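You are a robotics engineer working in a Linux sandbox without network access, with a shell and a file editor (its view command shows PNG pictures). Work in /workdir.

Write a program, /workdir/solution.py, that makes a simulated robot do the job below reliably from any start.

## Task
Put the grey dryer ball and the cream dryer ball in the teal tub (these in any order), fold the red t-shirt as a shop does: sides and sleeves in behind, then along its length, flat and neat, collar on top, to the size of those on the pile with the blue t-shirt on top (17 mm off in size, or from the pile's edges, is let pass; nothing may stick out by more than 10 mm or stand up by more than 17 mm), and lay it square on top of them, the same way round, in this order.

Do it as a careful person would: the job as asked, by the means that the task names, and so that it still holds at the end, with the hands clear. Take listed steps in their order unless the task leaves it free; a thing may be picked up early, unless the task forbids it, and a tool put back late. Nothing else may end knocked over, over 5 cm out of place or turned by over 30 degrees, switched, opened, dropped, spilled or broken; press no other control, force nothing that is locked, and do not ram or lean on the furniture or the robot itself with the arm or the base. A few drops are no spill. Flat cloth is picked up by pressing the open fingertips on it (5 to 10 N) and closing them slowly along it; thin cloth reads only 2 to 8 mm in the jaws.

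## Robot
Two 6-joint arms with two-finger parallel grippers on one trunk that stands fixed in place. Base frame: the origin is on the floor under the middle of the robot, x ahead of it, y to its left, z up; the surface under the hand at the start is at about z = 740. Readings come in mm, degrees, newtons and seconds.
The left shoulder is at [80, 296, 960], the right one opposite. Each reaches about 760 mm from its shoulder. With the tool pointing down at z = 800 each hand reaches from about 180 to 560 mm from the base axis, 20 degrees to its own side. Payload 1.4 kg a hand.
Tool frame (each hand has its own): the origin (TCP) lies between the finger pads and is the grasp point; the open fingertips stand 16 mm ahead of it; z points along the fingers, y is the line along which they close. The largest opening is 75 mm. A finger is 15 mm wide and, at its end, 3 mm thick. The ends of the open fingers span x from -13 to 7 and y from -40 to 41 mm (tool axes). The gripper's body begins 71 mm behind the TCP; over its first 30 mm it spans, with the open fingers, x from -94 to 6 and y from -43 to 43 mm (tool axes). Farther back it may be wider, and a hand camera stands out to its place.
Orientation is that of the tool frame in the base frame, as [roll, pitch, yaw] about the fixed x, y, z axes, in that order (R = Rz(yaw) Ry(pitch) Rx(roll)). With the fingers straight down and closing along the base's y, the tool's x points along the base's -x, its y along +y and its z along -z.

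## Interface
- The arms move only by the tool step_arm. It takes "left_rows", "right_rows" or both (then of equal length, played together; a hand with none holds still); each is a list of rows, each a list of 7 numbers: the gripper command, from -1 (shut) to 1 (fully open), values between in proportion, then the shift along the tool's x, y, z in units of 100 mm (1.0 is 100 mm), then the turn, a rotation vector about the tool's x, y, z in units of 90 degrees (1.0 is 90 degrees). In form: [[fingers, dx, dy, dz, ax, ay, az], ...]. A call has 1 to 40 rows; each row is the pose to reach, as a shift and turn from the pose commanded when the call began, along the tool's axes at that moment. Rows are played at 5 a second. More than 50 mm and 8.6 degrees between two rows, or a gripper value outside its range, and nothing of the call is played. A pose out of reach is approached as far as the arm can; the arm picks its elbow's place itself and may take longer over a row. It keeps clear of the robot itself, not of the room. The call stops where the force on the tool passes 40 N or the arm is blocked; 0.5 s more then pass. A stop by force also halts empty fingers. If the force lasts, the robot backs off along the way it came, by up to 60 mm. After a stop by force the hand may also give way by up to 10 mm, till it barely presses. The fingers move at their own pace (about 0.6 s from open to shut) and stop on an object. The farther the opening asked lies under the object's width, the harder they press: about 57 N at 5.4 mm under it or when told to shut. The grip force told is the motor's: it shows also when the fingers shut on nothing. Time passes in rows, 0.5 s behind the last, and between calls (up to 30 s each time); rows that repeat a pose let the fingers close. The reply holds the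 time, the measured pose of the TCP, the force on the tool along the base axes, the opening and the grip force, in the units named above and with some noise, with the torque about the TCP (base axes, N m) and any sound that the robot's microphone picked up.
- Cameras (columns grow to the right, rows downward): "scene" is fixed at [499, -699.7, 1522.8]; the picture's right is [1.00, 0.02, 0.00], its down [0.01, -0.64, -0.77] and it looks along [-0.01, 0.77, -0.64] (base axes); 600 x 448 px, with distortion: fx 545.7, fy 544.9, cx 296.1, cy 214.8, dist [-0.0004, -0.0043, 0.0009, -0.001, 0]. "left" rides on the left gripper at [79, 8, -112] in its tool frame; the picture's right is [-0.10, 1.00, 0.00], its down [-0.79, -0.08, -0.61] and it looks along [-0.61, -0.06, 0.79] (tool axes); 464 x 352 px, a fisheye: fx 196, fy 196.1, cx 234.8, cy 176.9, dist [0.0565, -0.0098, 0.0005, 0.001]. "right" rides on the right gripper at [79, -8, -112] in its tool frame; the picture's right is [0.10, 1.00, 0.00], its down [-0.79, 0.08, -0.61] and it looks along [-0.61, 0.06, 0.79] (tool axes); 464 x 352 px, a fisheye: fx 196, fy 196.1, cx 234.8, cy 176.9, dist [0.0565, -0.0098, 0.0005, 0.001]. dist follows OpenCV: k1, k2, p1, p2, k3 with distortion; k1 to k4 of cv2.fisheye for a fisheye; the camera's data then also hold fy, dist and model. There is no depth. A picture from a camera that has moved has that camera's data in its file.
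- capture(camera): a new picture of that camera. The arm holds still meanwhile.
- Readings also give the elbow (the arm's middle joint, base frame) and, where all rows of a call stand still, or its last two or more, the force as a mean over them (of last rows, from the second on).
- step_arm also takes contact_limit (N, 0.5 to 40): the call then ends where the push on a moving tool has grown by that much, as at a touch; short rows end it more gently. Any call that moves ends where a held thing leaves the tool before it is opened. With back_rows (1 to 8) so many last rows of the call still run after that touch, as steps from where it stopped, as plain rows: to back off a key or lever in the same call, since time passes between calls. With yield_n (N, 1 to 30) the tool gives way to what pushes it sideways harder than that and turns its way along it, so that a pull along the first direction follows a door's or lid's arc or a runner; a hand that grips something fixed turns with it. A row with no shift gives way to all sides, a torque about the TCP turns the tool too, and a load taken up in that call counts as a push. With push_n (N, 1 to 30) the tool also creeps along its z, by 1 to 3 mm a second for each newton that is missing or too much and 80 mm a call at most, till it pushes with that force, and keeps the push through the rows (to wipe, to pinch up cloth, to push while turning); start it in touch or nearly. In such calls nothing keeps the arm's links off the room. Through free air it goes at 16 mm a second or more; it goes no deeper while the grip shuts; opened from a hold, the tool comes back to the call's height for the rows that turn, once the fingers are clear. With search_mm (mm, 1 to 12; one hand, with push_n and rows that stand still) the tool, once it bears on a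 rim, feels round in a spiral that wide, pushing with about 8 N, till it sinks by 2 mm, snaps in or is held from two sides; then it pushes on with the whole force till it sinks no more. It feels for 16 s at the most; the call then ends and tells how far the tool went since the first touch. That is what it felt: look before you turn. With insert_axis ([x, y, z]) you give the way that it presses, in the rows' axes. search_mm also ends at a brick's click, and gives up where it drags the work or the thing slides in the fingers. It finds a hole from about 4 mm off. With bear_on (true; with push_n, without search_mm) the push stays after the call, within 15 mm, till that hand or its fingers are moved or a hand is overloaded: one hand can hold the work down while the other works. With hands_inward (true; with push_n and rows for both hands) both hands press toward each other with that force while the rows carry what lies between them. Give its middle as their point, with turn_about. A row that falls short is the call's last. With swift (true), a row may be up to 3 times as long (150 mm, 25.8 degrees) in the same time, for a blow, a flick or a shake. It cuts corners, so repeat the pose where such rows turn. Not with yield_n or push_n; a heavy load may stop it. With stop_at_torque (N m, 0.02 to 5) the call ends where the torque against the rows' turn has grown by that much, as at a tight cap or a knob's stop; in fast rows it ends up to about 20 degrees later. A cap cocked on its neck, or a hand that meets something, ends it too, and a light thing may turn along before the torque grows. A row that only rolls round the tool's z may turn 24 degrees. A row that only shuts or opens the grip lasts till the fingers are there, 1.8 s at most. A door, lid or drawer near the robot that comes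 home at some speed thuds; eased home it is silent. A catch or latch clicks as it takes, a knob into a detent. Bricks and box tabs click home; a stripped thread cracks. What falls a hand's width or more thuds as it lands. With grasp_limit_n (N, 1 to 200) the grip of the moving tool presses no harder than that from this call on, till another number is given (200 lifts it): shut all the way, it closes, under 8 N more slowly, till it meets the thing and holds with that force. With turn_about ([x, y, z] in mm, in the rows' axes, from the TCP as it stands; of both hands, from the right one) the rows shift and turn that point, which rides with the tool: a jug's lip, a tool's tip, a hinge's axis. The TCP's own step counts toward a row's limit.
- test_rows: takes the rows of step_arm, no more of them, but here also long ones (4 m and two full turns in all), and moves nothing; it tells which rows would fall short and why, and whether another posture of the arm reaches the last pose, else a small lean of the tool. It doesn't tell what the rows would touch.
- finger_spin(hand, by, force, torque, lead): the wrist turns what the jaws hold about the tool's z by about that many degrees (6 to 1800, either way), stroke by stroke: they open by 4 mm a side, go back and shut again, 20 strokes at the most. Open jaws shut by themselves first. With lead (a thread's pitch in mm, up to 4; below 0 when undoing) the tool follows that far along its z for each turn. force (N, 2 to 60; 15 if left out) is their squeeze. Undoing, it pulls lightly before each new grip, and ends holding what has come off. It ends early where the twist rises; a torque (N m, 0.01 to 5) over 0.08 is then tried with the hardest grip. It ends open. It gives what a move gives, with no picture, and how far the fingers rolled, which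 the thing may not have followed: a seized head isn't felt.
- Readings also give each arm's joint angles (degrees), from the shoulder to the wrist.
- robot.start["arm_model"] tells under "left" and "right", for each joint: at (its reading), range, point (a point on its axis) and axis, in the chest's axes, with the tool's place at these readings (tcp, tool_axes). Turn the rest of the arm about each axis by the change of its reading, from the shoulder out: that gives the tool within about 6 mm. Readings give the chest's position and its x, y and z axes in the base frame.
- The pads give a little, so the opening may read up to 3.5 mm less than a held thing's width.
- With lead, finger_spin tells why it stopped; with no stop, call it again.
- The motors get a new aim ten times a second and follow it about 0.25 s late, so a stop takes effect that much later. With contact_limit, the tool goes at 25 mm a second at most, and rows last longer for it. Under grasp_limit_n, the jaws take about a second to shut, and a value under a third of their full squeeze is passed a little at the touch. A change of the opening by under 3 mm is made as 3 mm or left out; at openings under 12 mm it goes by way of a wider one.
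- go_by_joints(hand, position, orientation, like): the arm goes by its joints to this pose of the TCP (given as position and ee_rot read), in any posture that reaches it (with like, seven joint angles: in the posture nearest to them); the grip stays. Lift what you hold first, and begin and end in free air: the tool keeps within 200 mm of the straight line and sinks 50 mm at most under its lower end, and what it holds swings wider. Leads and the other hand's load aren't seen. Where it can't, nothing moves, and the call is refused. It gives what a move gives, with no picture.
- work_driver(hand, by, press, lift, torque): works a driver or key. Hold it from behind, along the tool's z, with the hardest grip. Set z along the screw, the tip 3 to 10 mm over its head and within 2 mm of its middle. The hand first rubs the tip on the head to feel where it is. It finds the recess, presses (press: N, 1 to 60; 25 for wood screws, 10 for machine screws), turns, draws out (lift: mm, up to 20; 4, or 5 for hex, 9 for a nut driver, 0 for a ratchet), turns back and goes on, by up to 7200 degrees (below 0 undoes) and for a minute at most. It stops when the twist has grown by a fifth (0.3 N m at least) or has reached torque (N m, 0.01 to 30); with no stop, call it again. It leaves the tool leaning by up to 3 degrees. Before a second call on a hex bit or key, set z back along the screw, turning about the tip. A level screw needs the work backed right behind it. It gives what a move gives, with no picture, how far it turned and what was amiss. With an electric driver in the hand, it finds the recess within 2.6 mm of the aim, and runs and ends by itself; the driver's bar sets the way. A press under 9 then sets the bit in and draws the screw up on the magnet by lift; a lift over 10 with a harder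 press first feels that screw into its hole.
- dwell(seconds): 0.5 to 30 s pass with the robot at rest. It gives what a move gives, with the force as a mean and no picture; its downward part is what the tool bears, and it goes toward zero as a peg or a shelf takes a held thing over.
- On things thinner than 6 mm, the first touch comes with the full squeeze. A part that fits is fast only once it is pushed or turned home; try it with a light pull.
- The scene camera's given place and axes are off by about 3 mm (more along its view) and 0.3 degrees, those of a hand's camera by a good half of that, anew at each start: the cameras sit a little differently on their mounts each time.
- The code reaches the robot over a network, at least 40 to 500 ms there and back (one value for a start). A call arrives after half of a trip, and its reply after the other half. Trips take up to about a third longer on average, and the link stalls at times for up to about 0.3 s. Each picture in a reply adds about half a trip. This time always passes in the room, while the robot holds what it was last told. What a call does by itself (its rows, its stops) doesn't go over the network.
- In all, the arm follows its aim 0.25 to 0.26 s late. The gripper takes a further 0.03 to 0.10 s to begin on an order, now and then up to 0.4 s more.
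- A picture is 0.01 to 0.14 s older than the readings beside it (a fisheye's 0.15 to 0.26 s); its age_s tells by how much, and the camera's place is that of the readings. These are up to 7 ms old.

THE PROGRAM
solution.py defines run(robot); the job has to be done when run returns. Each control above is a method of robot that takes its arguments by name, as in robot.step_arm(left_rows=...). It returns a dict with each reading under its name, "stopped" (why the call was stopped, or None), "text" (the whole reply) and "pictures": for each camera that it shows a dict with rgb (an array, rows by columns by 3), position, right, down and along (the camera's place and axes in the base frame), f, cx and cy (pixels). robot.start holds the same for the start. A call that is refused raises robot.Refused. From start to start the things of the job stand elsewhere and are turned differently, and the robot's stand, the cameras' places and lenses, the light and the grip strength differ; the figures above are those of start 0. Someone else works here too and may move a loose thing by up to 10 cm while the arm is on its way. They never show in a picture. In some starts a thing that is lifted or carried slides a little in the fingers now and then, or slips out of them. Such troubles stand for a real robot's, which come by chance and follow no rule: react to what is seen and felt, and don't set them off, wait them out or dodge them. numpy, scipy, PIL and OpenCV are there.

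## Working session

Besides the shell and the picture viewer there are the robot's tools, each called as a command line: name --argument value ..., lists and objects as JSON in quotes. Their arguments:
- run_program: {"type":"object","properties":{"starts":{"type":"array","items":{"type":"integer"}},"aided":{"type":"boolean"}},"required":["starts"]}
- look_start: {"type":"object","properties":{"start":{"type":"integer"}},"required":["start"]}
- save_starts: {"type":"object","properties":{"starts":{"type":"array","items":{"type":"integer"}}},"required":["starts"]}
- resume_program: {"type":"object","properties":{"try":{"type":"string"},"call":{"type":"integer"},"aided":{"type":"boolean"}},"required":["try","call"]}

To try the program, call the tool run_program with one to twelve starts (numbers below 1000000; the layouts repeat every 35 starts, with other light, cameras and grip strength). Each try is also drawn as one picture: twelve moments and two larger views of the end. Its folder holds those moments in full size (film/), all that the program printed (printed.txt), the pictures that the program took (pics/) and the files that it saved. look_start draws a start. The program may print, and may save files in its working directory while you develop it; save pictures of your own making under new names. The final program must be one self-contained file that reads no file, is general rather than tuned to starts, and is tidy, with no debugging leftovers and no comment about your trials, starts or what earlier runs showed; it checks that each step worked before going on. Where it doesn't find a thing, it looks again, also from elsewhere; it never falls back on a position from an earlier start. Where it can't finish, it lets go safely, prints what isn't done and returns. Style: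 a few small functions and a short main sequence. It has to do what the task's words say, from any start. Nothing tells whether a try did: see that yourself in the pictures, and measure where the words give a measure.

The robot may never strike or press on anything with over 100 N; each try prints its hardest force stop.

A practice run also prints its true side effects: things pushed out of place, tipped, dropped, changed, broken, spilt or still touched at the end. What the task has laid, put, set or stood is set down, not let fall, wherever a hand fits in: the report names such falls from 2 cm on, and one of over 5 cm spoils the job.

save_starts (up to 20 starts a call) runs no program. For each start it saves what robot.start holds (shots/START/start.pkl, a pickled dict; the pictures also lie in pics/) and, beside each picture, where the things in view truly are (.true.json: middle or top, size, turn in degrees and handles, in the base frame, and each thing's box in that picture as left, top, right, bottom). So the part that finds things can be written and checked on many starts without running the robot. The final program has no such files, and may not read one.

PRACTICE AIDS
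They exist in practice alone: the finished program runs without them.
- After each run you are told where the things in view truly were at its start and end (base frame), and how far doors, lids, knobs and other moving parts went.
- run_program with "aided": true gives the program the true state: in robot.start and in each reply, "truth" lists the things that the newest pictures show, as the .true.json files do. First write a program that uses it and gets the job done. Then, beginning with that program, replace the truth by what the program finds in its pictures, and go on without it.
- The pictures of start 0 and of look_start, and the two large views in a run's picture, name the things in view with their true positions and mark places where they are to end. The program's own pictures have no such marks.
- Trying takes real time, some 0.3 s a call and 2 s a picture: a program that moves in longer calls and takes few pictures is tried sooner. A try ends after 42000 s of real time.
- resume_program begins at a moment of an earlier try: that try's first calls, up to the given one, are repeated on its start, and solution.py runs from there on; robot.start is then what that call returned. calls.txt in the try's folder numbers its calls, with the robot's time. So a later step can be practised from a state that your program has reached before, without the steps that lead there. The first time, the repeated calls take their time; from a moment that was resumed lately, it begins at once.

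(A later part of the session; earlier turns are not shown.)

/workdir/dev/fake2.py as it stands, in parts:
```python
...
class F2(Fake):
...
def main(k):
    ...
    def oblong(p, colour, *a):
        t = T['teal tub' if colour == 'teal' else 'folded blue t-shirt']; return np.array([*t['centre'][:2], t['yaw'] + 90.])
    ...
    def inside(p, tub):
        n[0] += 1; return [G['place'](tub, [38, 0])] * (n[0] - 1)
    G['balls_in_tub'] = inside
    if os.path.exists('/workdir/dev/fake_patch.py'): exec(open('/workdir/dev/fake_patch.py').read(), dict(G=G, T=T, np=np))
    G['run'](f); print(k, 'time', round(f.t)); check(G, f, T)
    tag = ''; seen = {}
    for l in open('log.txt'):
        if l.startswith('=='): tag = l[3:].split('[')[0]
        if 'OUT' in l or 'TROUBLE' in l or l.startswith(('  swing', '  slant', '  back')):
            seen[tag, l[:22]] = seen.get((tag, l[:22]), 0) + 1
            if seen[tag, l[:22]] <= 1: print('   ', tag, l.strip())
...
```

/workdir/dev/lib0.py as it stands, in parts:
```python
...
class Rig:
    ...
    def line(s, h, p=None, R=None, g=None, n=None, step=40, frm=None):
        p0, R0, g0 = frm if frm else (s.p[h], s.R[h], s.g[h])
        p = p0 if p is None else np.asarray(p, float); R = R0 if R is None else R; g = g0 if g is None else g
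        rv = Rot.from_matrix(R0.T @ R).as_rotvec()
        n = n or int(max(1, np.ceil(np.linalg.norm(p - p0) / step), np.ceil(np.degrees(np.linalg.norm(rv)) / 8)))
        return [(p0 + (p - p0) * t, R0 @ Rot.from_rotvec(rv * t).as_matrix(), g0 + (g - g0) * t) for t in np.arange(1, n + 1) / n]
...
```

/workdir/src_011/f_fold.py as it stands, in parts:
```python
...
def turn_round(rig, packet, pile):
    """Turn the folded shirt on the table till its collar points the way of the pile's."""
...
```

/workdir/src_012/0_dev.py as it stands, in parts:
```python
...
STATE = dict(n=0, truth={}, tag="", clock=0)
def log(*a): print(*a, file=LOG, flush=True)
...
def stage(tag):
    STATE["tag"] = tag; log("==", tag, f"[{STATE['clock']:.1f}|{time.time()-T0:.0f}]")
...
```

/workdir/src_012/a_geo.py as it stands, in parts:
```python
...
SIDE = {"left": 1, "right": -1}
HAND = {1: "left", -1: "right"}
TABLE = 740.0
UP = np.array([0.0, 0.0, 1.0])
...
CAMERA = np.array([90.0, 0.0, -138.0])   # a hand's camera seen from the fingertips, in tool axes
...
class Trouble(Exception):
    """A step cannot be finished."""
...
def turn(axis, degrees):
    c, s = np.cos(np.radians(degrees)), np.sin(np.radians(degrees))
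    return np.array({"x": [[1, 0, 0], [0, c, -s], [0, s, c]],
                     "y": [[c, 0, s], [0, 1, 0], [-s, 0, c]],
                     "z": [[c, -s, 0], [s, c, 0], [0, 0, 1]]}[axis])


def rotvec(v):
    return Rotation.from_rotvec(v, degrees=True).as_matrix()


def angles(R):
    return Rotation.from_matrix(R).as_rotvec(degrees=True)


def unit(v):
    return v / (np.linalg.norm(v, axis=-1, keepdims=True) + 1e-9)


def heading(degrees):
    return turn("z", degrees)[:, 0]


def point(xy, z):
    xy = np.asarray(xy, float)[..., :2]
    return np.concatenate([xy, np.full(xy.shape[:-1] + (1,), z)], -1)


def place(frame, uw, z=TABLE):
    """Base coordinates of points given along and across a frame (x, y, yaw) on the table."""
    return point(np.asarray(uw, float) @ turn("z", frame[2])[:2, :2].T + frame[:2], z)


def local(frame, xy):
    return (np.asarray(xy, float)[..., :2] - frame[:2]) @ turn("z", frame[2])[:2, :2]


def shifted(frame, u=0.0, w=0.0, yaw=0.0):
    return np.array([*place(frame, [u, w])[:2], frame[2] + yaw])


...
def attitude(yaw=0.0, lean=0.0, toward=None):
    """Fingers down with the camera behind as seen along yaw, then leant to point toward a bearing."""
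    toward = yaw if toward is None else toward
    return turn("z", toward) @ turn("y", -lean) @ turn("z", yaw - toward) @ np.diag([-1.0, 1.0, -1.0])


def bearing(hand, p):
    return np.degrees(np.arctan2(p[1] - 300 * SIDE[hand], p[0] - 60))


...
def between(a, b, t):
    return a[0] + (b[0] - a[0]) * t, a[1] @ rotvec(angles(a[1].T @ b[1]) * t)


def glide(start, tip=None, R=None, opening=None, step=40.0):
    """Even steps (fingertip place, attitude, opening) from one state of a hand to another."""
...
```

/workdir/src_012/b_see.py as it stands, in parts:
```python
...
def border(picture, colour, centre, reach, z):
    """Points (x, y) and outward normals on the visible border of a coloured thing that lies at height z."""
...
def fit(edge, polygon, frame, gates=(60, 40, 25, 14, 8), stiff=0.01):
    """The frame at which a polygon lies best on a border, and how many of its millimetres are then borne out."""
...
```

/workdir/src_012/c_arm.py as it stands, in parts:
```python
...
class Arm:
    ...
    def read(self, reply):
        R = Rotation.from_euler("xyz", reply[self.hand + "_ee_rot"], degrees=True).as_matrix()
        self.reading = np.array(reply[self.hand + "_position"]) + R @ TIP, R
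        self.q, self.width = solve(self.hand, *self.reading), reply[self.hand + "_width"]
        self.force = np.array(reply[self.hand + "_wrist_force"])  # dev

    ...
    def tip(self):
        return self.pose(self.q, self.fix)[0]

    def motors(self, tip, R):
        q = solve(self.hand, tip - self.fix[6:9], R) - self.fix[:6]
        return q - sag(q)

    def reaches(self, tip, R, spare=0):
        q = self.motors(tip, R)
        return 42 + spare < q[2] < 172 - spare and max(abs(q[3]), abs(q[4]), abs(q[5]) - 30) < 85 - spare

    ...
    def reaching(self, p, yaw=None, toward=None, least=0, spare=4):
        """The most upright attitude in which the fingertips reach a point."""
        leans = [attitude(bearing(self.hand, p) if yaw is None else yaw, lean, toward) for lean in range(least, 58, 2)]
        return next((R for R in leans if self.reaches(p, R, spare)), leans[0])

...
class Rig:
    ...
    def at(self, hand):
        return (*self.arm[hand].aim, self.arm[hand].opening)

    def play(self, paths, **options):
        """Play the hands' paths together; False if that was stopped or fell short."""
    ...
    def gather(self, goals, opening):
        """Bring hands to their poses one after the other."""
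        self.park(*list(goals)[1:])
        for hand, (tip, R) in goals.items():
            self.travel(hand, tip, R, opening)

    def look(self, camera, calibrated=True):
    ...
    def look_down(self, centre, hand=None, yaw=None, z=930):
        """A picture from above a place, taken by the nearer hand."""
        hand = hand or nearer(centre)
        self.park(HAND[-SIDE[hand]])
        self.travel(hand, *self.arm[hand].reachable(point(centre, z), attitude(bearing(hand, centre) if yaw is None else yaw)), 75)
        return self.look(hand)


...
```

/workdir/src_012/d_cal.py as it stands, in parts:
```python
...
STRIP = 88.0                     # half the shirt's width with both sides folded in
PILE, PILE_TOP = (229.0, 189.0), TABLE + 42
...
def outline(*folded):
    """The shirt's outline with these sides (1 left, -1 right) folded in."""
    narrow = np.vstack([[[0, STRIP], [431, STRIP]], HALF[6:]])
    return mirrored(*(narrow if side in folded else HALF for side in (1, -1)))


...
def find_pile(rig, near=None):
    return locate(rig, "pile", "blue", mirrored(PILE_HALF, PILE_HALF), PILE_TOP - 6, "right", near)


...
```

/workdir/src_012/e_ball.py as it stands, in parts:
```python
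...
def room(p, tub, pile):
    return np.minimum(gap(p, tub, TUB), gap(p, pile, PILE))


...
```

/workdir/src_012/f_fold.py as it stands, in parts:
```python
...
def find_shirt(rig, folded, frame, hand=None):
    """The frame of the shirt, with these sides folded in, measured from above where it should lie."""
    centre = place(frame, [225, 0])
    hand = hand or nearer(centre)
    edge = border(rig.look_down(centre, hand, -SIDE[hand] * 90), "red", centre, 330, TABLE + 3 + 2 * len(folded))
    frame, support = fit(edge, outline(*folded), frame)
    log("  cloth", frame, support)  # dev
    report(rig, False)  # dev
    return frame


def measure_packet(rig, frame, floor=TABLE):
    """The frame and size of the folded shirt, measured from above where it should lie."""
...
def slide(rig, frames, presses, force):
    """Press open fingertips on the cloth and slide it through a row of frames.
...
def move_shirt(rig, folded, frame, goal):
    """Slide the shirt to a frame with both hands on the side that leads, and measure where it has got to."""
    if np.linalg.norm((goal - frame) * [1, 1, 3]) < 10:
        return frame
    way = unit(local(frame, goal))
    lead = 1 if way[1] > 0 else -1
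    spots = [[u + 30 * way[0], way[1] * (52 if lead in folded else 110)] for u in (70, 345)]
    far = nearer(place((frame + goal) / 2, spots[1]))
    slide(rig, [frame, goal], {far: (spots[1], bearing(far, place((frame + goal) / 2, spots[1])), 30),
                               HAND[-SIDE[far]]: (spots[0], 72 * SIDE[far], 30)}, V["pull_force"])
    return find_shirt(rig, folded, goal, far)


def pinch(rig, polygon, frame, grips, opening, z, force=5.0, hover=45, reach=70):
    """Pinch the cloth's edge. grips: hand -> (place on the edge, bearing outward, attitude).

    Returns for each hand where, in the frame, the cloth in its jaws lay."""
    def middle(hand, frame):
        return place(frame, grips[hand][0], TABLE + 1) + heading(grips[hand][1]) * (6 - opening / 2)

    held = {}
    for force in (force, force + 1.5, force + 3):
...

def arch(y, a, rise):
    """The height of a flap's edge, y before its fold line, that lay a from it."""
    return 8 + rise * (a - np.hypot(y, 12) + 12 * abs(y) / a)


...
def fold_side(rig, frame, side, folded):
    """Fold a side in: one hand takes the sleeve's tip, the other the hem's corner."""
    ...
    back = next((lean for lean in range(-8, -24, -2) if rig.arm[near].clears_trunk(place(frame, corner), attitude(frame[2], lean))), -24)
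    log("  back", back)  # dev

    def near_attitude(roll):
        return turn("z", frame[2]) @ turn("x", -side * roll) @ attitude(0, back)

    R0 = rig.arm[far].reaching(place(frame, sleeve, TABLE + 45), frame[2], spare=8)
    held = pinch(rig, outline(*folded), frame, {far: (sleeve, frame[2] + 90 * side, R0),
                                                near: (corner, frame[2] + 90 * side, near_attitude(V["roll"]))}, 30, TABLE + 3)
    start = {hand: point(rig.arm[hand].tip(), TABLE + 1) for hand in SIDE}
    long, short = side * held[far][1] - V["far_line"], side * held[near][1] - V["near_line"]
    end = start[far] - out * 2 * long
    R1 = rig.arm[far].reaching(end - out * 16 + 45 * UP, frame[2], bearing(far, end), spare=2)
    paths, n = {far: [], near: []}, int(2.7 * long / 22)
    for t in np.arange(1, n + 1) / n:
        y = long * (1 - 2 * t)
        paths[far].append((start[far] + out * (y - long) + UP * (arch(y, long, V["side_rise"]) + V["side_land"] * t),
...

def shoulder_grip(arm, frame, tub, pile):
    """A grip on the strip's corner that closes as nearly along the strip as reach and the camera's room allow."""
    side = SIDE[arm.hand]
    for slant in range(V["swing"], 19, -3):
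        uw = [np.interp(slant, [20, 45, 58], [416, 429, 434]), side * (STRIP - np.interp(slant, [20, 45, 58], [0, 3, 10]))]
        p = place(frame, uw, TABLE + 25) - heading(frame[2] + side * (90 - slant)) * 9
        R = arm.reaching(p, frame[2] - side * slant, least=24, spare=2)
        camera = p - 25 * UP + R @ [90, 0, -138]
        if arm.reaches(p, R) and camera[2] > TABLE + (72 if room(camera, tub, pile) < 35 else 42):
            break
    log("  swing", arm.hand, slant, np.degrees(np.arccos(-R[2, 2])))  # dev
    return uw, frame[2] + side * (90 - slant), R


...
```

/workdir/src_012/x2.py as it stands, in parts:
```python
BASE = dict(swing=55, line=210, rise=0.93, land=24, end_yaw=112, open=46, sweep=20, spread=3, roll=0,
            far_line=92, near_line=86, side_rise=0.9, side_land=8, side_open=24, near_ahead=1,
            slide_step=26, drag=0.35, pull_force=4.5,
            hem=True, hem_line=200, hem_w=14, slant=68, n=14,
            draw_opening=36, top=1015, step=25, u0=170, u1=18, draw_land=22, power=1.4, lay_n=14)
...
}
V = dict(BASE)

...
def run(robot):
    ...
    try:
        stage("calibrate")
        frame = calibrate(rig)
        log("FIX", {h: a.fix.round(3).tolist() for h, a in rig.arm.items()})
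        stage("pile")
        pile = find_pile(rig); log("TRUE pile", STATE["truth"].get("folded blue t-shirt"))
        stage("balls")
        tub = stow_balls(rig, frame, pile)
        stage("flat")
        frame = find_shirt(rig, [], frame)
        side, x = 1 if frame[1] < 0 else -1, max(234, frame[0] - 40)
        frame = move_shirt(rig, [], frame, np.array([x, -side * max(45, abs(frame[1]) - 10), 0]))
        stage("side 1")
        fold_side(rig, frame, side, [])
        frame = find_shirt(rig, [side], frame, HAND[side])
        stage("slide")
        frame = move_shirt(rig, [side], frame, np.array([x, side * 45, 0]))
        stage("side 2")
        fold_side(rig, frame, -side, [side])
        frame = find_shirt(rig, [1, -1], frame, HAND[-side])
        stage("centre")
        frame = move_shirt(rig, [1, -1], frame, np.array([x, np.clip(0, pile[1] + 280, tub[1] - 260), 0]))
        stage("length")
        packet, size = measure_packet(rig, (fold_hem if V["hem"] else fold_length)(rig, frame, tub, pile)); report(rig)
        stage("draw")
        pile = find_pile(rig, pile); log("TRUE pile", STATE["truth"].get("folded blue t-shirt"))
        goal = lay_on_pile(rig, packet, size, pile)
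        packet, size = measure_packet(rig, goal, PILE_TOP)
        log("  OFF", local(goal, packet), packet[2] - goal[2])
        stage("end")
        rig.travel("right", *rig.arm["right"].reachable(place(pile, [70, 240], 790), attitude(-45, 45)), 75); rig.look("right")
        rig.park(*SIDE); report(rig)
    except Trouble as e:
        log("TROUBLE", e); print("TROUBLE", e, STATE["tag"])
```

View /workdir/v/a.png

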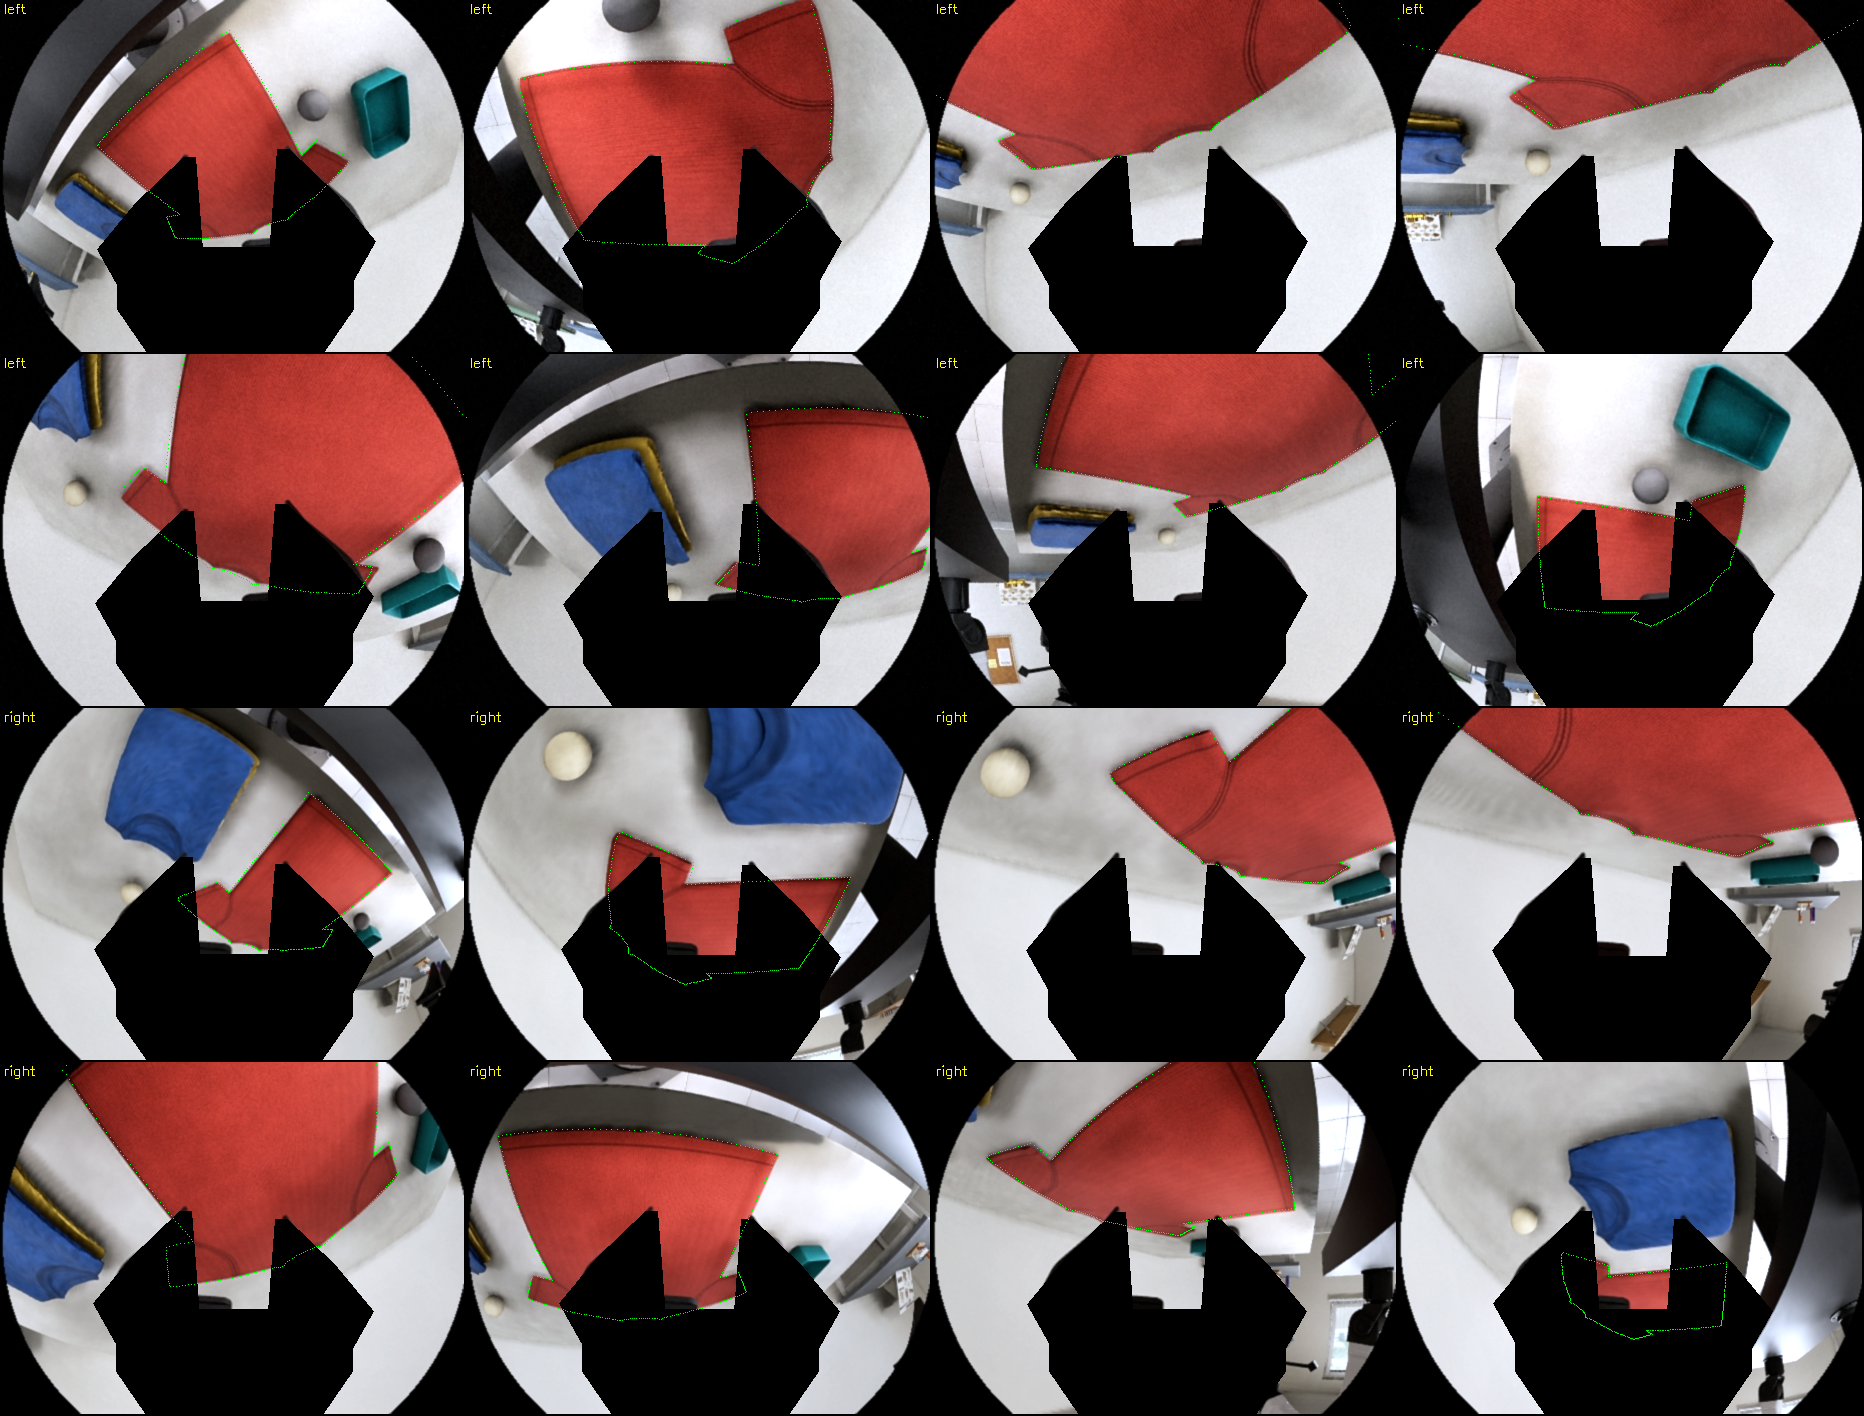

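```bash
cd /workdir && python - <<'E'
p='src/f_fold.py'; s=open(p).read()
head=s[:s.index('def shoulder_grip')]
head=head.replace('''    edge = border(rig.look_down(centre, hand, -SIDE[hand] * 90), "red", centre, 330, TABLE + 3 + 2 * len(folded))''',
'''    yaw = 0 if abs(frame[2] % 180 - 90) < 45 else -SIDE[hand] * 90
    edge = border(rig.look_down(centre, hand, yaw), "red", centre, 330, TABLE + 3 + 2 * len(folded))''')
head=head.replace('''    way = unit(local(frame, goal))
    lead = 1 if way[1] > 0 else -1
    spots = [[u + 30 * way[0], way[1] * (52 if lead in folded else 110)] for u in (70, 345)]
''','''    way = unit(local(frame, goal))
    lead = 1 if way[1] > 0 else -1
    spots = [[u + 30 * way[0], way[1] * (52 if lead in folded else 110)] for u in (70, 345)][::1 if abs(frame[2]) < 90 else -1]
''')
head=head.replace('''    slide(rig, [frame, goal], {far: (spots[1], bearing(far, place((frame + goal) / 2, spots[1])), 30),
                               HAND[-SIDE[far]]: (spots[0], 72 * SIDE[far], 30)}, V["pull_force"])''',
'''    slide(rig, [frame, goal], {far: (spots[1], bearing(far, place((frame + goal) / 2, spots[1])) - goal[2], 30),
                               HAND[-SIDE[far]]: (spots[0], 72 * SIDE[far] - goal[2], 30)}, V["pull_force"])''')
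old=head[head.index('def pinch('):head.index('def arch(')]
new='''def pinch(rig, polygon, frame, grips, opening, z, force=5.0, hover=45, reach=70, tilt=0):
    """Pinch the cloth's edge. grips: hand -> (place on the edge, bearing outward, attitude).

    Returns for each hand where, in the frame, the cloth in its jaws lay."""
    def middle(hand, frame):
        return place(frame, grips[hand][0], TABLE + 1) + heading(grips[hand][1]) * (6 - opening / 2)

    def tilted(hand, most):
        """The grip's attitude with the outer finger lowered, as far as the reach allows."""
        choices = [rotvec(heading(grips[hand][1] + 90) * k) @ grips[hand][2] for k in range(most, -1, -1)]
        return next((R for R in choices if rig.arm[hand].motors(middle(hand, frame) + 30 * UP, R)[2] > 32), choices[-1])

    held = {}
    for attempt in range(4):
        Rs = {hand: tilted(hand, tilt + 3 * attempt) for hand in grips if hand not in held}
        rig.gather({hand: (middle(hand, frame) + hover * UP, R) for hand, R in Rs.items()}, opening)
        frames, paths, spots, push = {}, {}, {}, -(force + 1.5 * attempt) * UP
        for hand, R in Rs.items():
            edge = border(rig.look(hand), "red", place(frame, grips[hand][0]), reach, z)
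            seen, support = fit(edge, polygon, frame, (30, 18, 10, 6), stiff=1)
            frames[hand] = seen if support > 50 and rig.arm[hand].motors(middle(hand, seen) + 30 * UP, R)[2] > 24 else frame
            log("  local", hand, middle(hand, seen) - middle(hand, frame), support, "tilt", angles(R @ grips[hand][2].T), frames[hand] is seen)  # dev
            p = middle(hand, frames[hand])
            paths[hand] = [(p + h * UP, R, opening) for h in (hover / 2 + 14, 16, 4)] + [(p, R, opening, push)]
        rig.play(paths)
        for hand, R in Rs.items():
            p, out = point(rig.arm[hand].tip(), TABLE + 1), heading(grips[hand][1])
            spots[hand] = local(frames[hand], p - out * opening / 2)
            paths[hand] = [(p - out * opening / 2 * t, R, opening * (1 - t), push - V["inward"] * out) for t in (0.25, 0.5, 0.75, 1, 1)]
        rig.play(paths)
        held.update({hand: spots[hand] for hand in Rs if rig.arm[hand].width > 0.8})
        log("  held", held)  # dev
        if len(held) == len(grips):
            return held
    raise Trouble("the cloth could not be pinched")


'''
head=head.replace(old,new)
head=head.replace('near_attitude(V["roll"]))}, 30, TABLE + 3)','near_attitude(0))}, 30, TABLE + 3, tilt=V["roll"])')
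tail='''def turn_round(rig, frame, goal):
    """Turn the strip half round about its middle, a quarter at a time, with a hand on each end."""
    start, end = shifted(frame, 220), shifted(goal, 220)
    way = 1 if start[1] > 0 else -1
    end[2], collar, hem = 180 * way, HAND[way], HAND[-way]
    frames = [shifted(start + (end - start) * [t, max(0, 4 * t - 3), t], -220) for t in np.linspace(0, 1, 2 * V["turn_n"] + 1)]
    w = V["turn_w"]
    for part, (a, b) in ((frames[:V["turn_n"] + 1], (-65, 25)), (frames[V["turn_n"]:], (-205, -115))):
        presses = {collar: ([V["turn_u"], way * w], way * a, 14), hem: ([70, -way * w], way * b, 14)}
        slide(rig, part, dict(sorted(presses.items(), key=lambda e: -place(part[0], e[1][0])[0])), V["turn_force"])
        frame = find_shirt(rig, [1, -1], part[-1], hem)
    return np.array([*frame[:2], frame[2] % 360])


def camera_clear(tip, R, tub, pile):
    camera = tip + R @ CAMERA
    return camera[2] > TABLE + (76 if room(camera, tub, pile) < 35 else 42)


def fold_over(rig, frame, corner, line, tub, pile):
    """Take the two corners at one end of the strip, which points at the robot, and fold that end over a line."""
    facing, grips, last, n = frame[2] - 180, {}, {}, V["n"]
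    way, across = heading(frame[2]) * np.sign(line - corner[0]), heading(frame[2] + 90)
    for hand, side in SIDE.items():
        arm, uw = rig.arm[hand], [corner[0], -side * corner[1]]
        far = place(frame, [min(uw[0], 2 * line - uw[0] - V["sweep"]), uw[1]])
        for slant in range(V["slant"], 19, -4):
            R = arm.reaching(far + 30 * UP, facing - side * slant, least=26, spare=4)
            if arm.reaches(far + 30 * UP, R, 4) and R[2, 2] < -0.74 and camera_clear(far, R, tub, pile):
                break
        log("  slant", hand, slant, np.degrees(np.arccos(-R[2, 2])).round())  # dev
        near = min(180 - slant, V["near_yaw"])
        ends = [(slant, R), (near, attitude(facing - side * near, 28))][::1 if line > corner[0] else -1]
        grips[hand], last[hand] = (uw, facing + side * (90 - ends[0][0]) + (0 if line > corner[0] else side * 2 * (ends[0][0] - 90) + 0), ends[0][1]), ends[1][1]
        if line < corner[0]:
            grips[hand] = uw, facing + side * (270 - near), ends[0][1]
    held, paths = pinch(rig, outline(1, -1), frame, grips, 30, TABLE + 5, hover=70), {}
    for hand, side in SIDE.items():
        start, a = point(rig.arm[hand].tip(), TABLE + 1), abs(line - held[hand][0])
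        spread = across * (held[hand][1] - local(frame, start)[1] - side * V["spread"])
        paths[hand] = []
        for t in np.arange(1, n + 1) / n:
            p = start + way * 2 * a * t + UP * (arch(a * (1 - 2 * t), a, V["rise"]) + V["land"] * t) + spread * min(1, 3 * t)
            paths[hand].append((p, between((0, grips[hand][2]), (0, last[hand]), np.clip((t - 0.12) / 0.7, 0, 1))[1], 0))
    rig.play(paths)
    for hand in SIDE:
        p, R, _ = rig.at(hand)
        g, d = V["open"], way * V["sweep"]
        paths[hand] = [(p + d * 0.4, R, g / 2), (p + d * 0.8, R, g), (p + d + 6 * UP, R, g), (p + d + 25 * UP, R, g), (p + 60 * UP, R, g)]
    rig.play(paths)
    return shifted(frame, line + 11) if line > corner[0] else shifted(frame, line - 12, 0, -180)


def release_fold(state):
    p, R, _ = state
    return [(p + 3 * UP, R, 28), (p + 6 * UP, R, 28), (p - R[:, 2] * 20 + 8 * UP, R, 28), (p - R[:, 2] * 45 + 25 * UP, R, 28)]


def turn_over(rig, packet, size):
    """Lift the folded shirt by both ends of its fold until it hangs, and lay it down toward the robot."""
    opening, w = V["flip_opening"], size[1] / 2 - V["flip_w"]

    def hand_attitude(hand, tilt):
        return turn("z", packet[2] - 180) @ turn("y", -tilt) @ attitude(-90 * SIDE[hand], V["flip_lean"])

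    grips = {hand: ([0, -side * w], packet[2] - 180, hand_attitude(hand, 0)) for hand, side in SIDE.items()}
    pinch(rig, oblong(*size) + [size[0] / 2, 0], packet, grips, opening, TABLE + 14, 5.5, hover=60)
    paths, n, top, low = {}, V["lay_n"], V["top"], TABLE + V["flip_land"]
    for hand, side in SIDE.items():
        arm = rig.arm[hand]
        start = point(arm.tip(), TABLE + 1)
        y = start[1] + side * V["flip_spread"]
        high, end = np.array([V["hang_x"], y, top]), np.array([V["end_x"], y, low])
        most = next((tilt for tilt in range(16, 70, 2) if arm.reaches(high, hand_attitude(hand, tilt), 2)), 70)
        log("  tilt", hand, most)  # dev
        paths[hand] = [(start + (high - start) * [t * t, min(1, 3 * t), t], hand_attitude(hand, most * t), 0) for t in np.arange(1, 11) / 10]
        paths[hand] += paths[hand][-1:] * 3
        paths[hand] += [(high + (end - high) * [t, t, t ** V["power"]], hand_attitude(hand, most + (V["end_tilt"] - most) * t), 0)
                        for t in np.arange(1, n + 1) / n]
    rig.play({h: v[:13] for h, v in paths.items()}); rig.look("scene"); paths = {h: v[13:] for h, v in paths.items()}  # dev
    rig.play(paths)
    rig.play({hand: release_fold(rig.at(hand)) for hand in SIDE})
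    return np.array([V["end_x"] - 15, packet[1], 0])


def bring_behind(rig, packet, pile):
    """Slide the folded shirt to just behind the pile."""
    start, goal = shifted(packet, V["stage_u"]), shifted(pile, PILE[0] / 2 + 32 + V["stage_u"])
    start[2] = goal[2] + (start[2] - goal[2] + 180) % 360 - 180
    beside = min(local(goal, start)[1], 225)
    slide(rig, [start] + [shifted(goal, 0, beside)] * bool(beside > 60) + [goal], {"right": ([0, 0], 0, 0)}, V["stage_force"])
    return shifted(goal, -V["stage_u"])


def draw_onto(rig, packet, size, pile):
    """Take the middle of the fold and draw the shirt over the pile's far edge onto it."""
    hand, opening = "right", V["draw_opening"]
    R = rig.arm[hand].reaching(place(packet, [opening - 7, 0], TABLE + 45), packet[2] - 90, packet[2], least=6)
    held = pinch(rig, oblong(*size) + [size[0] / 2, 0], packet, {hand: ([0, 0], packet[2] + 180, R)}, opening, TABLE + 14, 5.5, reach=130)
    w, lift = held[hand][1], V["lift"]
    u0, u1 = local(pile, rig.arm[hand].tip())[0], max(-PILE[0] / 2 + 16, 188 - pile[0])
    lean = np.clip(0.7 * (place(pile, [u1, 0])[0] - 240), -32, V["draw_lean"])
    path = [rig.at(hand)]
    for u, z, tilt in ((u0 - 10, TABLE + 70, 12), (u0 - 40, TABLE + lift, 6), (u1 + 90, TABLE + lift, lean / 3),
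                       (u1 + 0.4 * (lift - 60), TABLE + lift - 10, lean), (u1, PILE_TOP + V["draw_land"], lean)):
        path += glide(path[-1], place(pile, [u, w], z), attitude(pile[2] - 90, tilt, pile[2]), step=28)
    back = heading(pile[2] + 180)
    rig.play({hand: [(p, R, 0, back * np.clip((u0 - local(pile, p)[0]) / 200, 0, 1)) for p, R, _ in path[1:]]})
    rig.play({hand: release_fold(rig.at(hand))})
    return shifted(pile, -PILE[0] / 2)
'''
tail=tail.replace('''        grips[hand], last[hand] = (uw, facing + side * (90 - ends[0][0]) + (0 if line > corner[0] else side * 2 * (ends[0][0] - 90) + 0), ends[0][1]), ends[1][1]
        if line < corner[0]:
            grips[hand] = uw, facing + side * (270 - near), ends[0][1]
''','''        grips[hand], last[hand] = (uw, facing + side * (90 - slant if line > corner[0] else 270 - near), ends[0][1]), ends[1][1]
''')
open(p,'w').write(head+tail)

p='src/x2.py'; s=open(p).read()
a=s.index('BASE'); b=s.index('V = dict(BASE)')
s=s[:a]+'''BASE = dict(rise=0.9, land=24, open=46, sweep=16, spread=3, roll=2, inward=2, aside=52,
            far_line=93, near_line=89, side_rise=0.9, side_land=8, side_open=24, near_ahead=1,
            slide_step=26, drag=0.35, pull_force=4.5, turn_n=13, turn_w=40, turn_u=350, turn_force=5,
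            hem=True, hem_line=196, line=214, corner_w=6, slant=60, near_yaw=122, n=14,
            flip_opening=36, flip_w=20, flip_lean=26, flip_spread=3, top=1000, hang_x=515, end_x=265, end_tilt=8, power=1.3, lay_n=14, flip_land=22,
            stage_force=6, stage_u=105, draw_opening=36, lift=95, draw_land=22, draw_lean=0)
VARIANTS = {
    7: dict(roll=0, inward=0), 22: dict(power=1.0, turn_force=7, land=34), 6: dict(power=1.7, rise=0.84, flip_w=30), 27: dict(flip_opening=28, corner_w=12, sweep=8, stage_force=4.5),
    34: dict(flip_w=12, flip_spread=7, lift=82), 17: dict(flip_opening=46, land=14, draw_opening=28), 0: dict(turn_n=20, lay_n=22, draw_lean=14), 1: dict(turn_w=20, flip_land=32, open=30),
    29: dict(hem=False), 14: dict(flip_spread=0, rise=0.84, sweep=8, land=14, draw_lean=14), 20: dict(hem=False, rise=0.8, turn_force=7), 33: dict(inward=0, stage_u=130),
}
'''+s[b:]
a=s.index('        stage("flat")'); b=s.index('        stage("end")')
s=s[:a]+'''        stage("flat")
        frame = find_shirt(rig, [], frame)
        side, x, x0 = 1 if frame[1] < 0 else -1, max(234, frame[0] - 40), frame[0]
        frame = move_shirt(rig, [], frame, np.array([x, -side * max(V["aside"], abs(frame[1]) - 10), 0]))
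        stage("side 1")
        fold_side(rig, frame, side, [])
        frame = find_shirt(rig, [side], frame, HAND[side])
        stage("slide")
        frame = move_shirt(rig, [side], frame, np.array([x, side * V["aside"], 0]))
        stage("side 2")
        fold_side(rig, frame, -side, [side])
        frame = find_shirt(rig, [1, -1], frame, HAND[-side])
        stage("centre")
        y = max(np.arange(-150, 151, 5), key=lambda y: min(room(np.array([x + 220, y]), tub, pile), 255) - abs(y - frame[1]) / 1000)
        frame = move_shirt(rig, [1, -1], frame, np.array([x, y, 0]))
        stage("turn")
        goal = np.array([max(615 if V["hem"] else 645, x0 + 388), np.clip(0, pile[1] + 280, tub[1] - 260), 180])
        frame = turn_round(rig, frame, goal)
        if np.linalg.norm((goal - frame) * [1, 1, 3]) > 22:
            frame = move_shirt(rig, [1, -1], frame, goal)
        stage("length")
        if V["hem"]:
            packet, size = measure_packet(rig, fold_over(rig, frame, [0, STRIP - V["corner_w"]], V["hem_line"], tub, pile))
            stage("flip")
            packet, size = measure_packet(rig, turn_over(rig, packet, size))
        else:
            packet, size = measure_packet(rig, fold_over(rig, frame, [433, STRIP - 8], V["line"], tub, pile))
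        stage("behind")
        pile = find_pile(rig, pile); log("TRUE pile", STATE["truth"].get("folded blue t-shirt"))
        for _ in range(3):
            goal = bring_behind(rig, packet, pile)
            packet, size = measure_packet(rig, goal)
            log("  OFF", local(goal, packet), packet[2] - goal[2])
            if abs(local(goal, packet)[0]) < 14 and abs(local(goal, packet)[1]) < 8 and abs(packet[2] - goal[2]) < 4:
                break
        stage("draw")
        goal = draw_onto(rig, packet, size, pile)
        packet, size = measure_packet(rig, goal, PILE_TOP)
        log("  OFF", local(goal, packet), packet[2] - goal[2])
'''+s[b:]
open(p,'w').write(s)
E
sed -i "s/l.startswith(('  swing', '  slant', '  back'))/l.startswith(('  swing', '  slant', '  back', '  tilt'))/" dev/fake2.py
./build.sh x2.py && time SOFT=1 SEED=2 python dev/fake2.py 7 22 6 27 34 17 0 1 29 14 20 33 | grep -v "back"
```

```text
7 time 384
    {('balls', 'l', 'tip teal'): -21, ('side 1', 'fore', 'fore'): 124, ('side 1', 'hand', 'cam'): 123, ('side 2', 'fore', 'fore'): 127, ('side 2', 'cam', 'hand'): 105, ('side 2', 'cam', 'finger'): 134, ('centre', 'cam', 'finger'): 134, ('turn', 'r', 'plate'): 5, ('turn', 'l', 'plate'): -24, ('turn', 'fore', 'fore'): 123, ('turn', 'wrist', 'fore'): 109, ('turn', 'hand', 'fore'): 111, ('length', 'bodies'): 21, ('length', 'finger', 'finger'): 129, ('flip', 'bodies'): 46, ('draw', 'r', 'tip fold'): -70}
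    length  slant left 60 34.0
    length  slant right 60 34.0
    flip  tilt left 16
    flip  tilt right 16
22 time 395
    {('balls', 'l', 'tip teal'): -27, ('side 1', 'fore', 'fore'): 128, ('side 1', 'cam', 'hand'): 112, ('side 2', 'fore', 'fore'): 132, ('side 2', 'hand', 'cam'): 108, ('side 2', 'finger', 'cam'): 132, ('turn', 'l', 'plate'): 1, ('turn', 'r', 'plate'): -33, ('turn', 'fore', 'fore'): 134, ('turn', 'fore', 'wrist'): 120, ('turn', 'fore', 'hand'): 130, ('length', 'bodies'): 23, ('length', 'finger', 'finger'): 120, ('flip', 'bodies'): 50, ('draw', 'r', 'tip fold'): 19}
    length  slant left 48 32.0
    length  slant right 60 32.0
    flip  tilt left 16
    flip  tilt right 16
6 time 393
    {('balls', 'l', 'tip teal'): -28, ('flat', 'cam', 'finger'): 108, ('side 1', 'fore', 'fore'): 117, ('side 1', 'hand', 'cam'): 108, ('side 1', 'finger', 'cam'): 134, ('slide', 'finger', 'cam'): 115, ('side 2', 'fore', 'fore'): 120, ('side 2', 'cam', 'hand'): 129, ('turn', 'r', 'plate'): 4, ('turn', 'l', 'plate'): -9, ('turn', 'fore', 'fore'): 100, ('turn', 'wrist', 'fore'): 90, ('turn', 'hand', 'fore'): 132, ('turn', 'bodies'): 55, ('length', 'bodies'): 17, ('length', 'finger', 'finger'): 130, ('flip', 'bodies'): 25, ('flip', 'finger', 'finger'): 121, ('draw', 'r', 'tip fold'): -63, ('draw', 'r', 'plate'): 7}
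    length  slant left 60 40.0
    length  slant right 60 32.0
    flip  tilt left 18
    flip  tilt right 16
27 time 395
    {('balls', 'l', 'tip teal'): -26, ('side 1', 'cam', 'hand'): 127, ('side 2', 'hand', 'cam'): 129, ('turn', 'r', 'plate'): -17, ('turn', 'fore', 'fore'): 133, ('turn', 'fore', 'wrist'): 125, ('length', 'bodies'): 27, ('length', 'finger', 'finger'): 124}
    length  slant left 52 32.0
    length  slant right 60 40.0
    flip  tilt left 16
    flip  tilt right 16
34 time 384
    {('balls', 'l', 'tip teal'): -20, ('side 2', 'cam', 'hand'): 126, ('turn', 'l', 'plate'): -22, ('length', 'bodies'): 32}
    length  slant left 60 34.0
    length  slant right 60 38.0
    flip  tilt left 16
    flip  tilt right 16
17 time 394
    {('balls', 'l', 'tip teal'): -25, ('side 1', 'cam', 'hand'): 127, ('side 2', 'hand', 'cam'): 117, ('side 2', 'finger', 'cam'): 128, ('turn', 'r', 'plate'): -26, ('turn', 'fore', 'fore'): 132, ('turn', 'fore', 'wrist'): 118, ('turn', 'fore', 'hand'): 132, ('length', 'bodies'): 19, ('length', 'finger', 'finger'): 129, ('flip', 'bodies'): 52, ('draw', 'r', 'tip fold'): -56}
    length  slant left 48 32.0
    length  slant right 60 32.0
    flip  tilt left 16
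    flip  tilt right 16
0 time 396
    {('balls', 'l', 'tip teal'): -30, ('side 1', 'hand', 'cam'): 123, ('side 1', 'finger', 'cam'): 132, ('turn', 'fore', 'fore'): 128, ('turn', 'wrist', 'fore'): 126, ('length', 'l', 'camfloor'): -6, ('length', 'finger', 'finger'): 124, ('length', 'bodies'): 30, ('draw', 'r', 'tip fold'): 19}
    length  slant left 20 44.0
    length  slant right 44 42.0
    flip  tilt left 18
    flip  tilt right 16
1 time 388
    {('balls', 'l', 'tip teal'): -23, ('flat', 'cam', 'finger'): 130, ('side 1', 'hand', 'cam'): 132, ('side 2', 'fore', 'fore'): 132, ('side 2', 'cam', 'hand'): 118, ('side 2', 'cam', 'finger'): 129, ('turn', 'l', 'plate'): -24, ('length', 'bodies'): 36}
    length  slant left 60 38.0
    length  slant right 60 36.0
    flip  tilt left 16
    flip  tilt right 16
29 time 355
    {('balls', 'l', 'tip teal'): -28, ('side 1', 'cam', 'hand'): 123, ('side 1', 'cam', 'finger'): 125, ('side 2', 'fore', 'fore'): 132, ('side 2', 'hand', 'cam'): 123, ('turn', 'l', 'camfloor'): -1, ('turn', 'fore', 'wrist'): 134, ('turn', 'fore', 'hand'): 130, ('length', 'bodies'): 16, ('length', 'l', 'plate'): -3, ('length', 'r', 'plate'): 2}
    length  slant left 20 44.0
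    length  slant right 40 42.0
14 time 401
    {('balls', 'l', 'tip teal'): -16, ('flat', 'finger', 'cam'): 132, ('side 1', 'cam', 'hand'): 114, ('side 1', 'cam', 'finger'): 122, ('side 2', 'fore', 'fore'): 132, ('side 2', 'hand', 'cam'): 130, ('turn', 'l', 'plate'): -2, ('turn', 'fore', 'wrist'): 130, ('length', 'bodies'): 27, ('length', 'finger', 'finger'): 121, ('flip', 'bodies'): 58, ('behind', 'r', 'camfloor'): -6, ('draw', 'r', 'tip fold'): -67}
    length  slant left 36 38.0
    length  slant right 48 42.0
    flip  tilt left 16
    flip  tilt right 16
20 time 374
    {('balls', 'l', 'tip teal'): -23, ('flat', 'finger', 'cam'): 123, ('side 1', 'fore', 'fore'): 126, ('side 1', 'cam', 'hand'): 120, ('side 2', 'fore', 'fore'): 129, ('side 2', 'hand', 'cam'): 109, ('side 2', 'finger', 'cam'): 130, ('turn', 'r', 'plate'): -7, ('turn', 'fore', 'fore'): 105, ('turn', 'wrist', 'fore'): 99, ('turn', 'bodies'): 59, ('length', 'bodies'): 23, ('length', 'finger', 'finger'): 107, ('length', 'l', 'plate'): 1, ('length', 'r', 'plate'): 0, ('draw', 'r', 'tip fold'): 22}
    length  slant left 32 42.0
    length  slant right 56 42.0
33 time 407
    {('balls', 'l', 'tip teal'): -23, ('flat', 'finger', 'cam'): 119, ('side 1', 'cam', 'hand'): 125, ('side 2', 'hand', 'cam'): 113, ('side 2', 'finger', 'cam'): 125, ('turn', 'r', 'plate'): 0, ('turn', 'wrist', 'fore'): 121, ('turn', 'hand', 'fore'): 116, ('length', 'l', 'camfloor'): -1, ('length', 'r', 'camfloor'): -2, ('length', 'finger', 'finger'): 118, ('length', 'bodies'): 15, ('flip', 'bodies'): 57, ('flip', 'finger', 'finger'): 133, ('behind', 'r', 'camfloor'): -3, ('draw', 'r', 'tip fold'): -64}
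    length  slant left 48 42.0
    length  slant right 52 42.0
    flip  tilt left 16
    flip  tilt right 16
real	0m33.460s
user	0m33.041s
sys	0m0.191s
```

```bash
cd /workdir && SOFT=1 SEED=2 WHERE=turn python dev/fake2.py 7 6 20 | grep "^      "; SOFT=1 SEED=2 WHERE=length python dev/fake2.py 7 6 20 | grep "^      "
```

```text
       ('turn', 'r', 'plate') 5 (245.0, {'left': [562.0, 120.0, 719.0], 'right': [297.0, 29.0, 717.0]})
       ('turn', 'l', 'plate') -24 (270.7, {'left': [254.0, -40.0, 735.0], 'right': [516.0, 44.0, 698.0]})
       ('turn', 'fore', 'fore') 123 (270.7, {'left': [254.0, -40.0, 735.0], 'right': [516.0, 44.0, 698.0]})
       ('turn', 'wrist', 'fore') 109 (272.6, {'left': [264.0, -40.0, 841.0], 'right': [548.0, 54.0, 789.0]})
       ('turn', 'hand', 'fore') 111 (272.8, {'left': [293.0, -10.0, 849.0], 'right': [548.0, 54.0, 789.0]})
       ('turn', 'r', 'plate') 4 (247.6, {'left': [574.0, 72.0, 695.0], 'right': [298.0, -27.0, 725.0]})
       ('turn', 'l', 'plate') -9 (273.5, {'left': [284.0, -45.0, 725.0], 'right': [528.0, 40.0, 712.0]})
       ('turn', 'fore', 'fore') 100 (274.3, {'left': [290.0, -45.0, 791.0], 'right': [553.0, 46.0, 800.0]})
       ('turn', 'wrist', 'fore') 90 (275.4, {'left': [296.0, -44.0, 833.0], 'right': [553.0, 46.0, 800.0]})
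       ('turn', 'hand', 'fore') 132 (276.2, {'left': [375.0, 92.0, 865.0], 'right': [553.0, 46.0, 800.0]})
       ('turn', 'bodies') 55 (276.6, {'left': [391.0, 164.0, 882.0], 'right': [553.0, 46.0, 800.0]})
       ('turn', 'r', 'plate') -7 (261.6, {'left': [553.0, 83.0, 698.0], 'right': [282.0, -7.0, 735.0]})
       ('turn', 'fore', 'fore') 105 (287.9, {'left': [288.0, -35.0, 726.0], 'right': [535.0, 56.0, 716.0]})
       ('turn', 'wrist', 'fore') 99 (290.0, {'left': [293.0, -34.0, 837.0], 'right': [574.0, 66.0, 824.0]})
       ('turn', 'bodies') 59 (290.8, {'left': [373.0, 110.0, 872.0], 'right': [574.0, 66.0, 824.0]})
       ('length', 'bodies') 21 (297.8, {'left': [222.0, 71.0, 816.0], 'right': [235.0, -60.0, 802.0]})
       ('length', 'finger', 'finger') 129 (293.7, {'left': [567.0, 70.0, 792.0], 'right': [572.0, -58.0, 775.0]})
       ('length', 'bodies') 17 (299.1, {'left': [261.0, 71.0, 775.0], 'right': [249.0, -63.0, 778.0]})
       ('length', 'finger', 'finger') 130 (300.6, {'left': [248.0, 69.0, 802.0], 'right': [234.0, -61.0, 805.0]})
       ('length', 'bodies') 23 (317.2, {'left': [233.0, 73.0, 738.0], 'right': [231.0, -45.0, 748.0]})
       ('length', 'finger', 'finger') 107 (318.9, {'left': [259.0, 68.0, 787.0], 'right': [262.0, -39.0, 798.0]})
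       ('length', 'l', 'plate') 1 (316.1, {'left': [209.0, 90.0, 734.0], 'right': [208.0, -63.0, 741.0]})
       ('length', 'r', 'plate') 0 (316.1, {'left': [209.0, 90.0, 734.0], 'right': [208.0, -63.0, 741.0]})
```

```bash
cd /workdir && python - <<'E'
p='src/f_fold.py'; s=open(p).read()
a=s.index('def turn_round'); b=s.index('def camera_clear')
s=s[:a]+'''def turn_round(rig, frame, goal):
    """Turn the strip half round about its middle, in three parts, with a hand on each end."""
    start, end, n = shifted(frame, 220), shifted(goal, 220), V["turn_n"]
    way = 1 if start[1] > 0 else -1
    end[2] = 180 * way
    spots = {HAND[way]: [V["turn_u"], way * V["turn_w"]], HAND[-way]: [75, -way * V["turn_w"]]}
    for part in range(3):
        frames = [shifted(start + (end - start) * [t, max(0, 3 * t - 2), t], -220) for t in np.linspace(part, part + 1, n + 1) / 3]
        half, presses = frames[n // 2], {}
        for hand, uw in sorted(spots.items(), key=lambda spot: -place(half, spot[1])[0]):
            p = place(half, uw)
            presses[hand] = uw, (bearing(hand, p) if p[0] > 390 else -88 * SIDE[hand]) - half[2], 26
        slide(rig, frames, presses, V["turn_force"])
        if part == 0: find_shirt(rig, [1, -1], frames[-1], HAND[-way])  # dev
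    frame = find_shirt(rig, [1, -1], frames[-1], HAND[-way])
    return np.array([*frame[:2], frame[2] % 360])


'''+s[b:]
s=s.replace('attitude(facing - side * near, 28))]','attitude(facing - side * near, 35 if line > corner[0] else 31))]')
open(p,'w').write(s)
p='src/x2.py'; s=open(p).read()
s=s.replace('turn_n=13, turn_w=40','turn_n=8, turn_w=32').replace('turn_n=20','turn_n=14').replace('turn_w=20','turn_w=10').replace('else 645','else 658').replace('near_yaw=122','near_yaw=116')
open(p,'w').write(s)
E
./build.sh x2.py && time SOFT=1 SEED=2 python dev/fake2.py 7 22 6 27 34 17 0 1 29 14 20 33 | grep -v "back\|tilt" | sed -E "s/\('(balls|flat|side .|slide)', '[a-z]*', '[a-z ]*'\): -?[0-9]*,? ?//g"
```

```text
7 time 404
    {('centre', 'cam', 'finger'): 134, ('turn', 'l', 'plate'): -10, ('length', 'bodies'): 36, ('length', 'finger', 'finger'): 129, ('flip', 'bodies'): 46, ('draw', 'r', 'tip fold'): -70}
    length  slant left 60 34.0
    length  slant right 60 34.0
22 time 414
    {('turn', 'r', 'plate'): -22, ('length', 'bodies'): 29, ('length', 'finger', 'finger'): 120, ('flip', 'bodies'): 50, ('draw', 'r', 'tip fold'): 19}
    length  slant left 48 32.0
    length  slant right 60 32.0
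6 time 412
    {('turn', 'hand', 'fore'): 133, ('length', 'bodies'): 37, ('length', 'finger', 'finger'): 131, ('flip', 'bodies'): 25, ('flip', 'finger', 'finger'): 121, ('draw', 'r', 'tip fold'): -63, ('draw', 'r', 'plate'): 7}
    length  slant left 60 40.0
    length  slant right 60 32.0
27 time 413
    {('turn', 'r', 'plate'): -1, ('length', 'bodies'): 38, ('length', 'finger', 'finger'): 124}
    length  slant left 52 32.0
    length  slant right 60 40.0
34 time 401
    {('turn', 'l', 'plate'): -2, ('length', 'bodies'): 57}
    length  slant left 60 34.0
    length  slant right 60 38.0
17 time 413
    {('turn', 'r', 'plate'): -12, ('length', 'bodies'): 32, ('length', 'finger', 'finger'): 129, ('flip', 'bodies'): 52, ('draw', 'r', 'tip fold'): -56}
    length  slant left 48 32.0
    length  slant right 60 32.0
0 time 410
    {('length', 'l', 'camfloor'): -6, ('length', 'finger', 'finger'): 124, ('length', 'bodies'): 46, ('draw', 'r', 'tip fold'): 19}
    length  slant left 20 44.0
    length  slant right 44 42.0
1 time 405
    {('turn', 'l', 'plate'): 6}
    length  slant left 60 38.0
    length  slant right 60 36.0
29 time 372
    {('turn', 'l', 'camfloor'): -3, ('length', 'bodies'): 37}
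    length  slant left 20 46.0
    length  slant right 20 44.0
14 time 414
    {('length', 'bodies'): 34, ('length', 'finger', 'finger'): 121, ('flip', 'bodies'): 58, ('behind', 'r', 'camfloor'): -6, ('draw', 'r', 'tip fold'): -67}
    length  slant left 36 38.0
    length  slant right 48 42.0
20 time 390
    {('length', 'bodies'): 29, ('length', 'finger', 'finger'): 113, ('length', 'r', 'plate'): 1, ('draw', 'r', 'tip fold'): 22}
    length  slant left 20 44.0
    length  slant right 44 42.0
33 time 422
    {('length', 'l', 'camfloor'): -1, ('length', 'r', 'camfloor'): -2, ('length', 'finger', 'finger'): 120, ('length', 'bodies'): 46, ('flip', 'bodies'): 57, ('flip', 'finger', 'finger'): 133, ('behind', 'r', 'camfloor'): -3, ('draw', 'r', 'tip fold'): -64}
    length  slant left 48 42.0
    length  slant right 52 42.0
real	0m33.597s
user	0m33.480s
sys	0m0.167s
```

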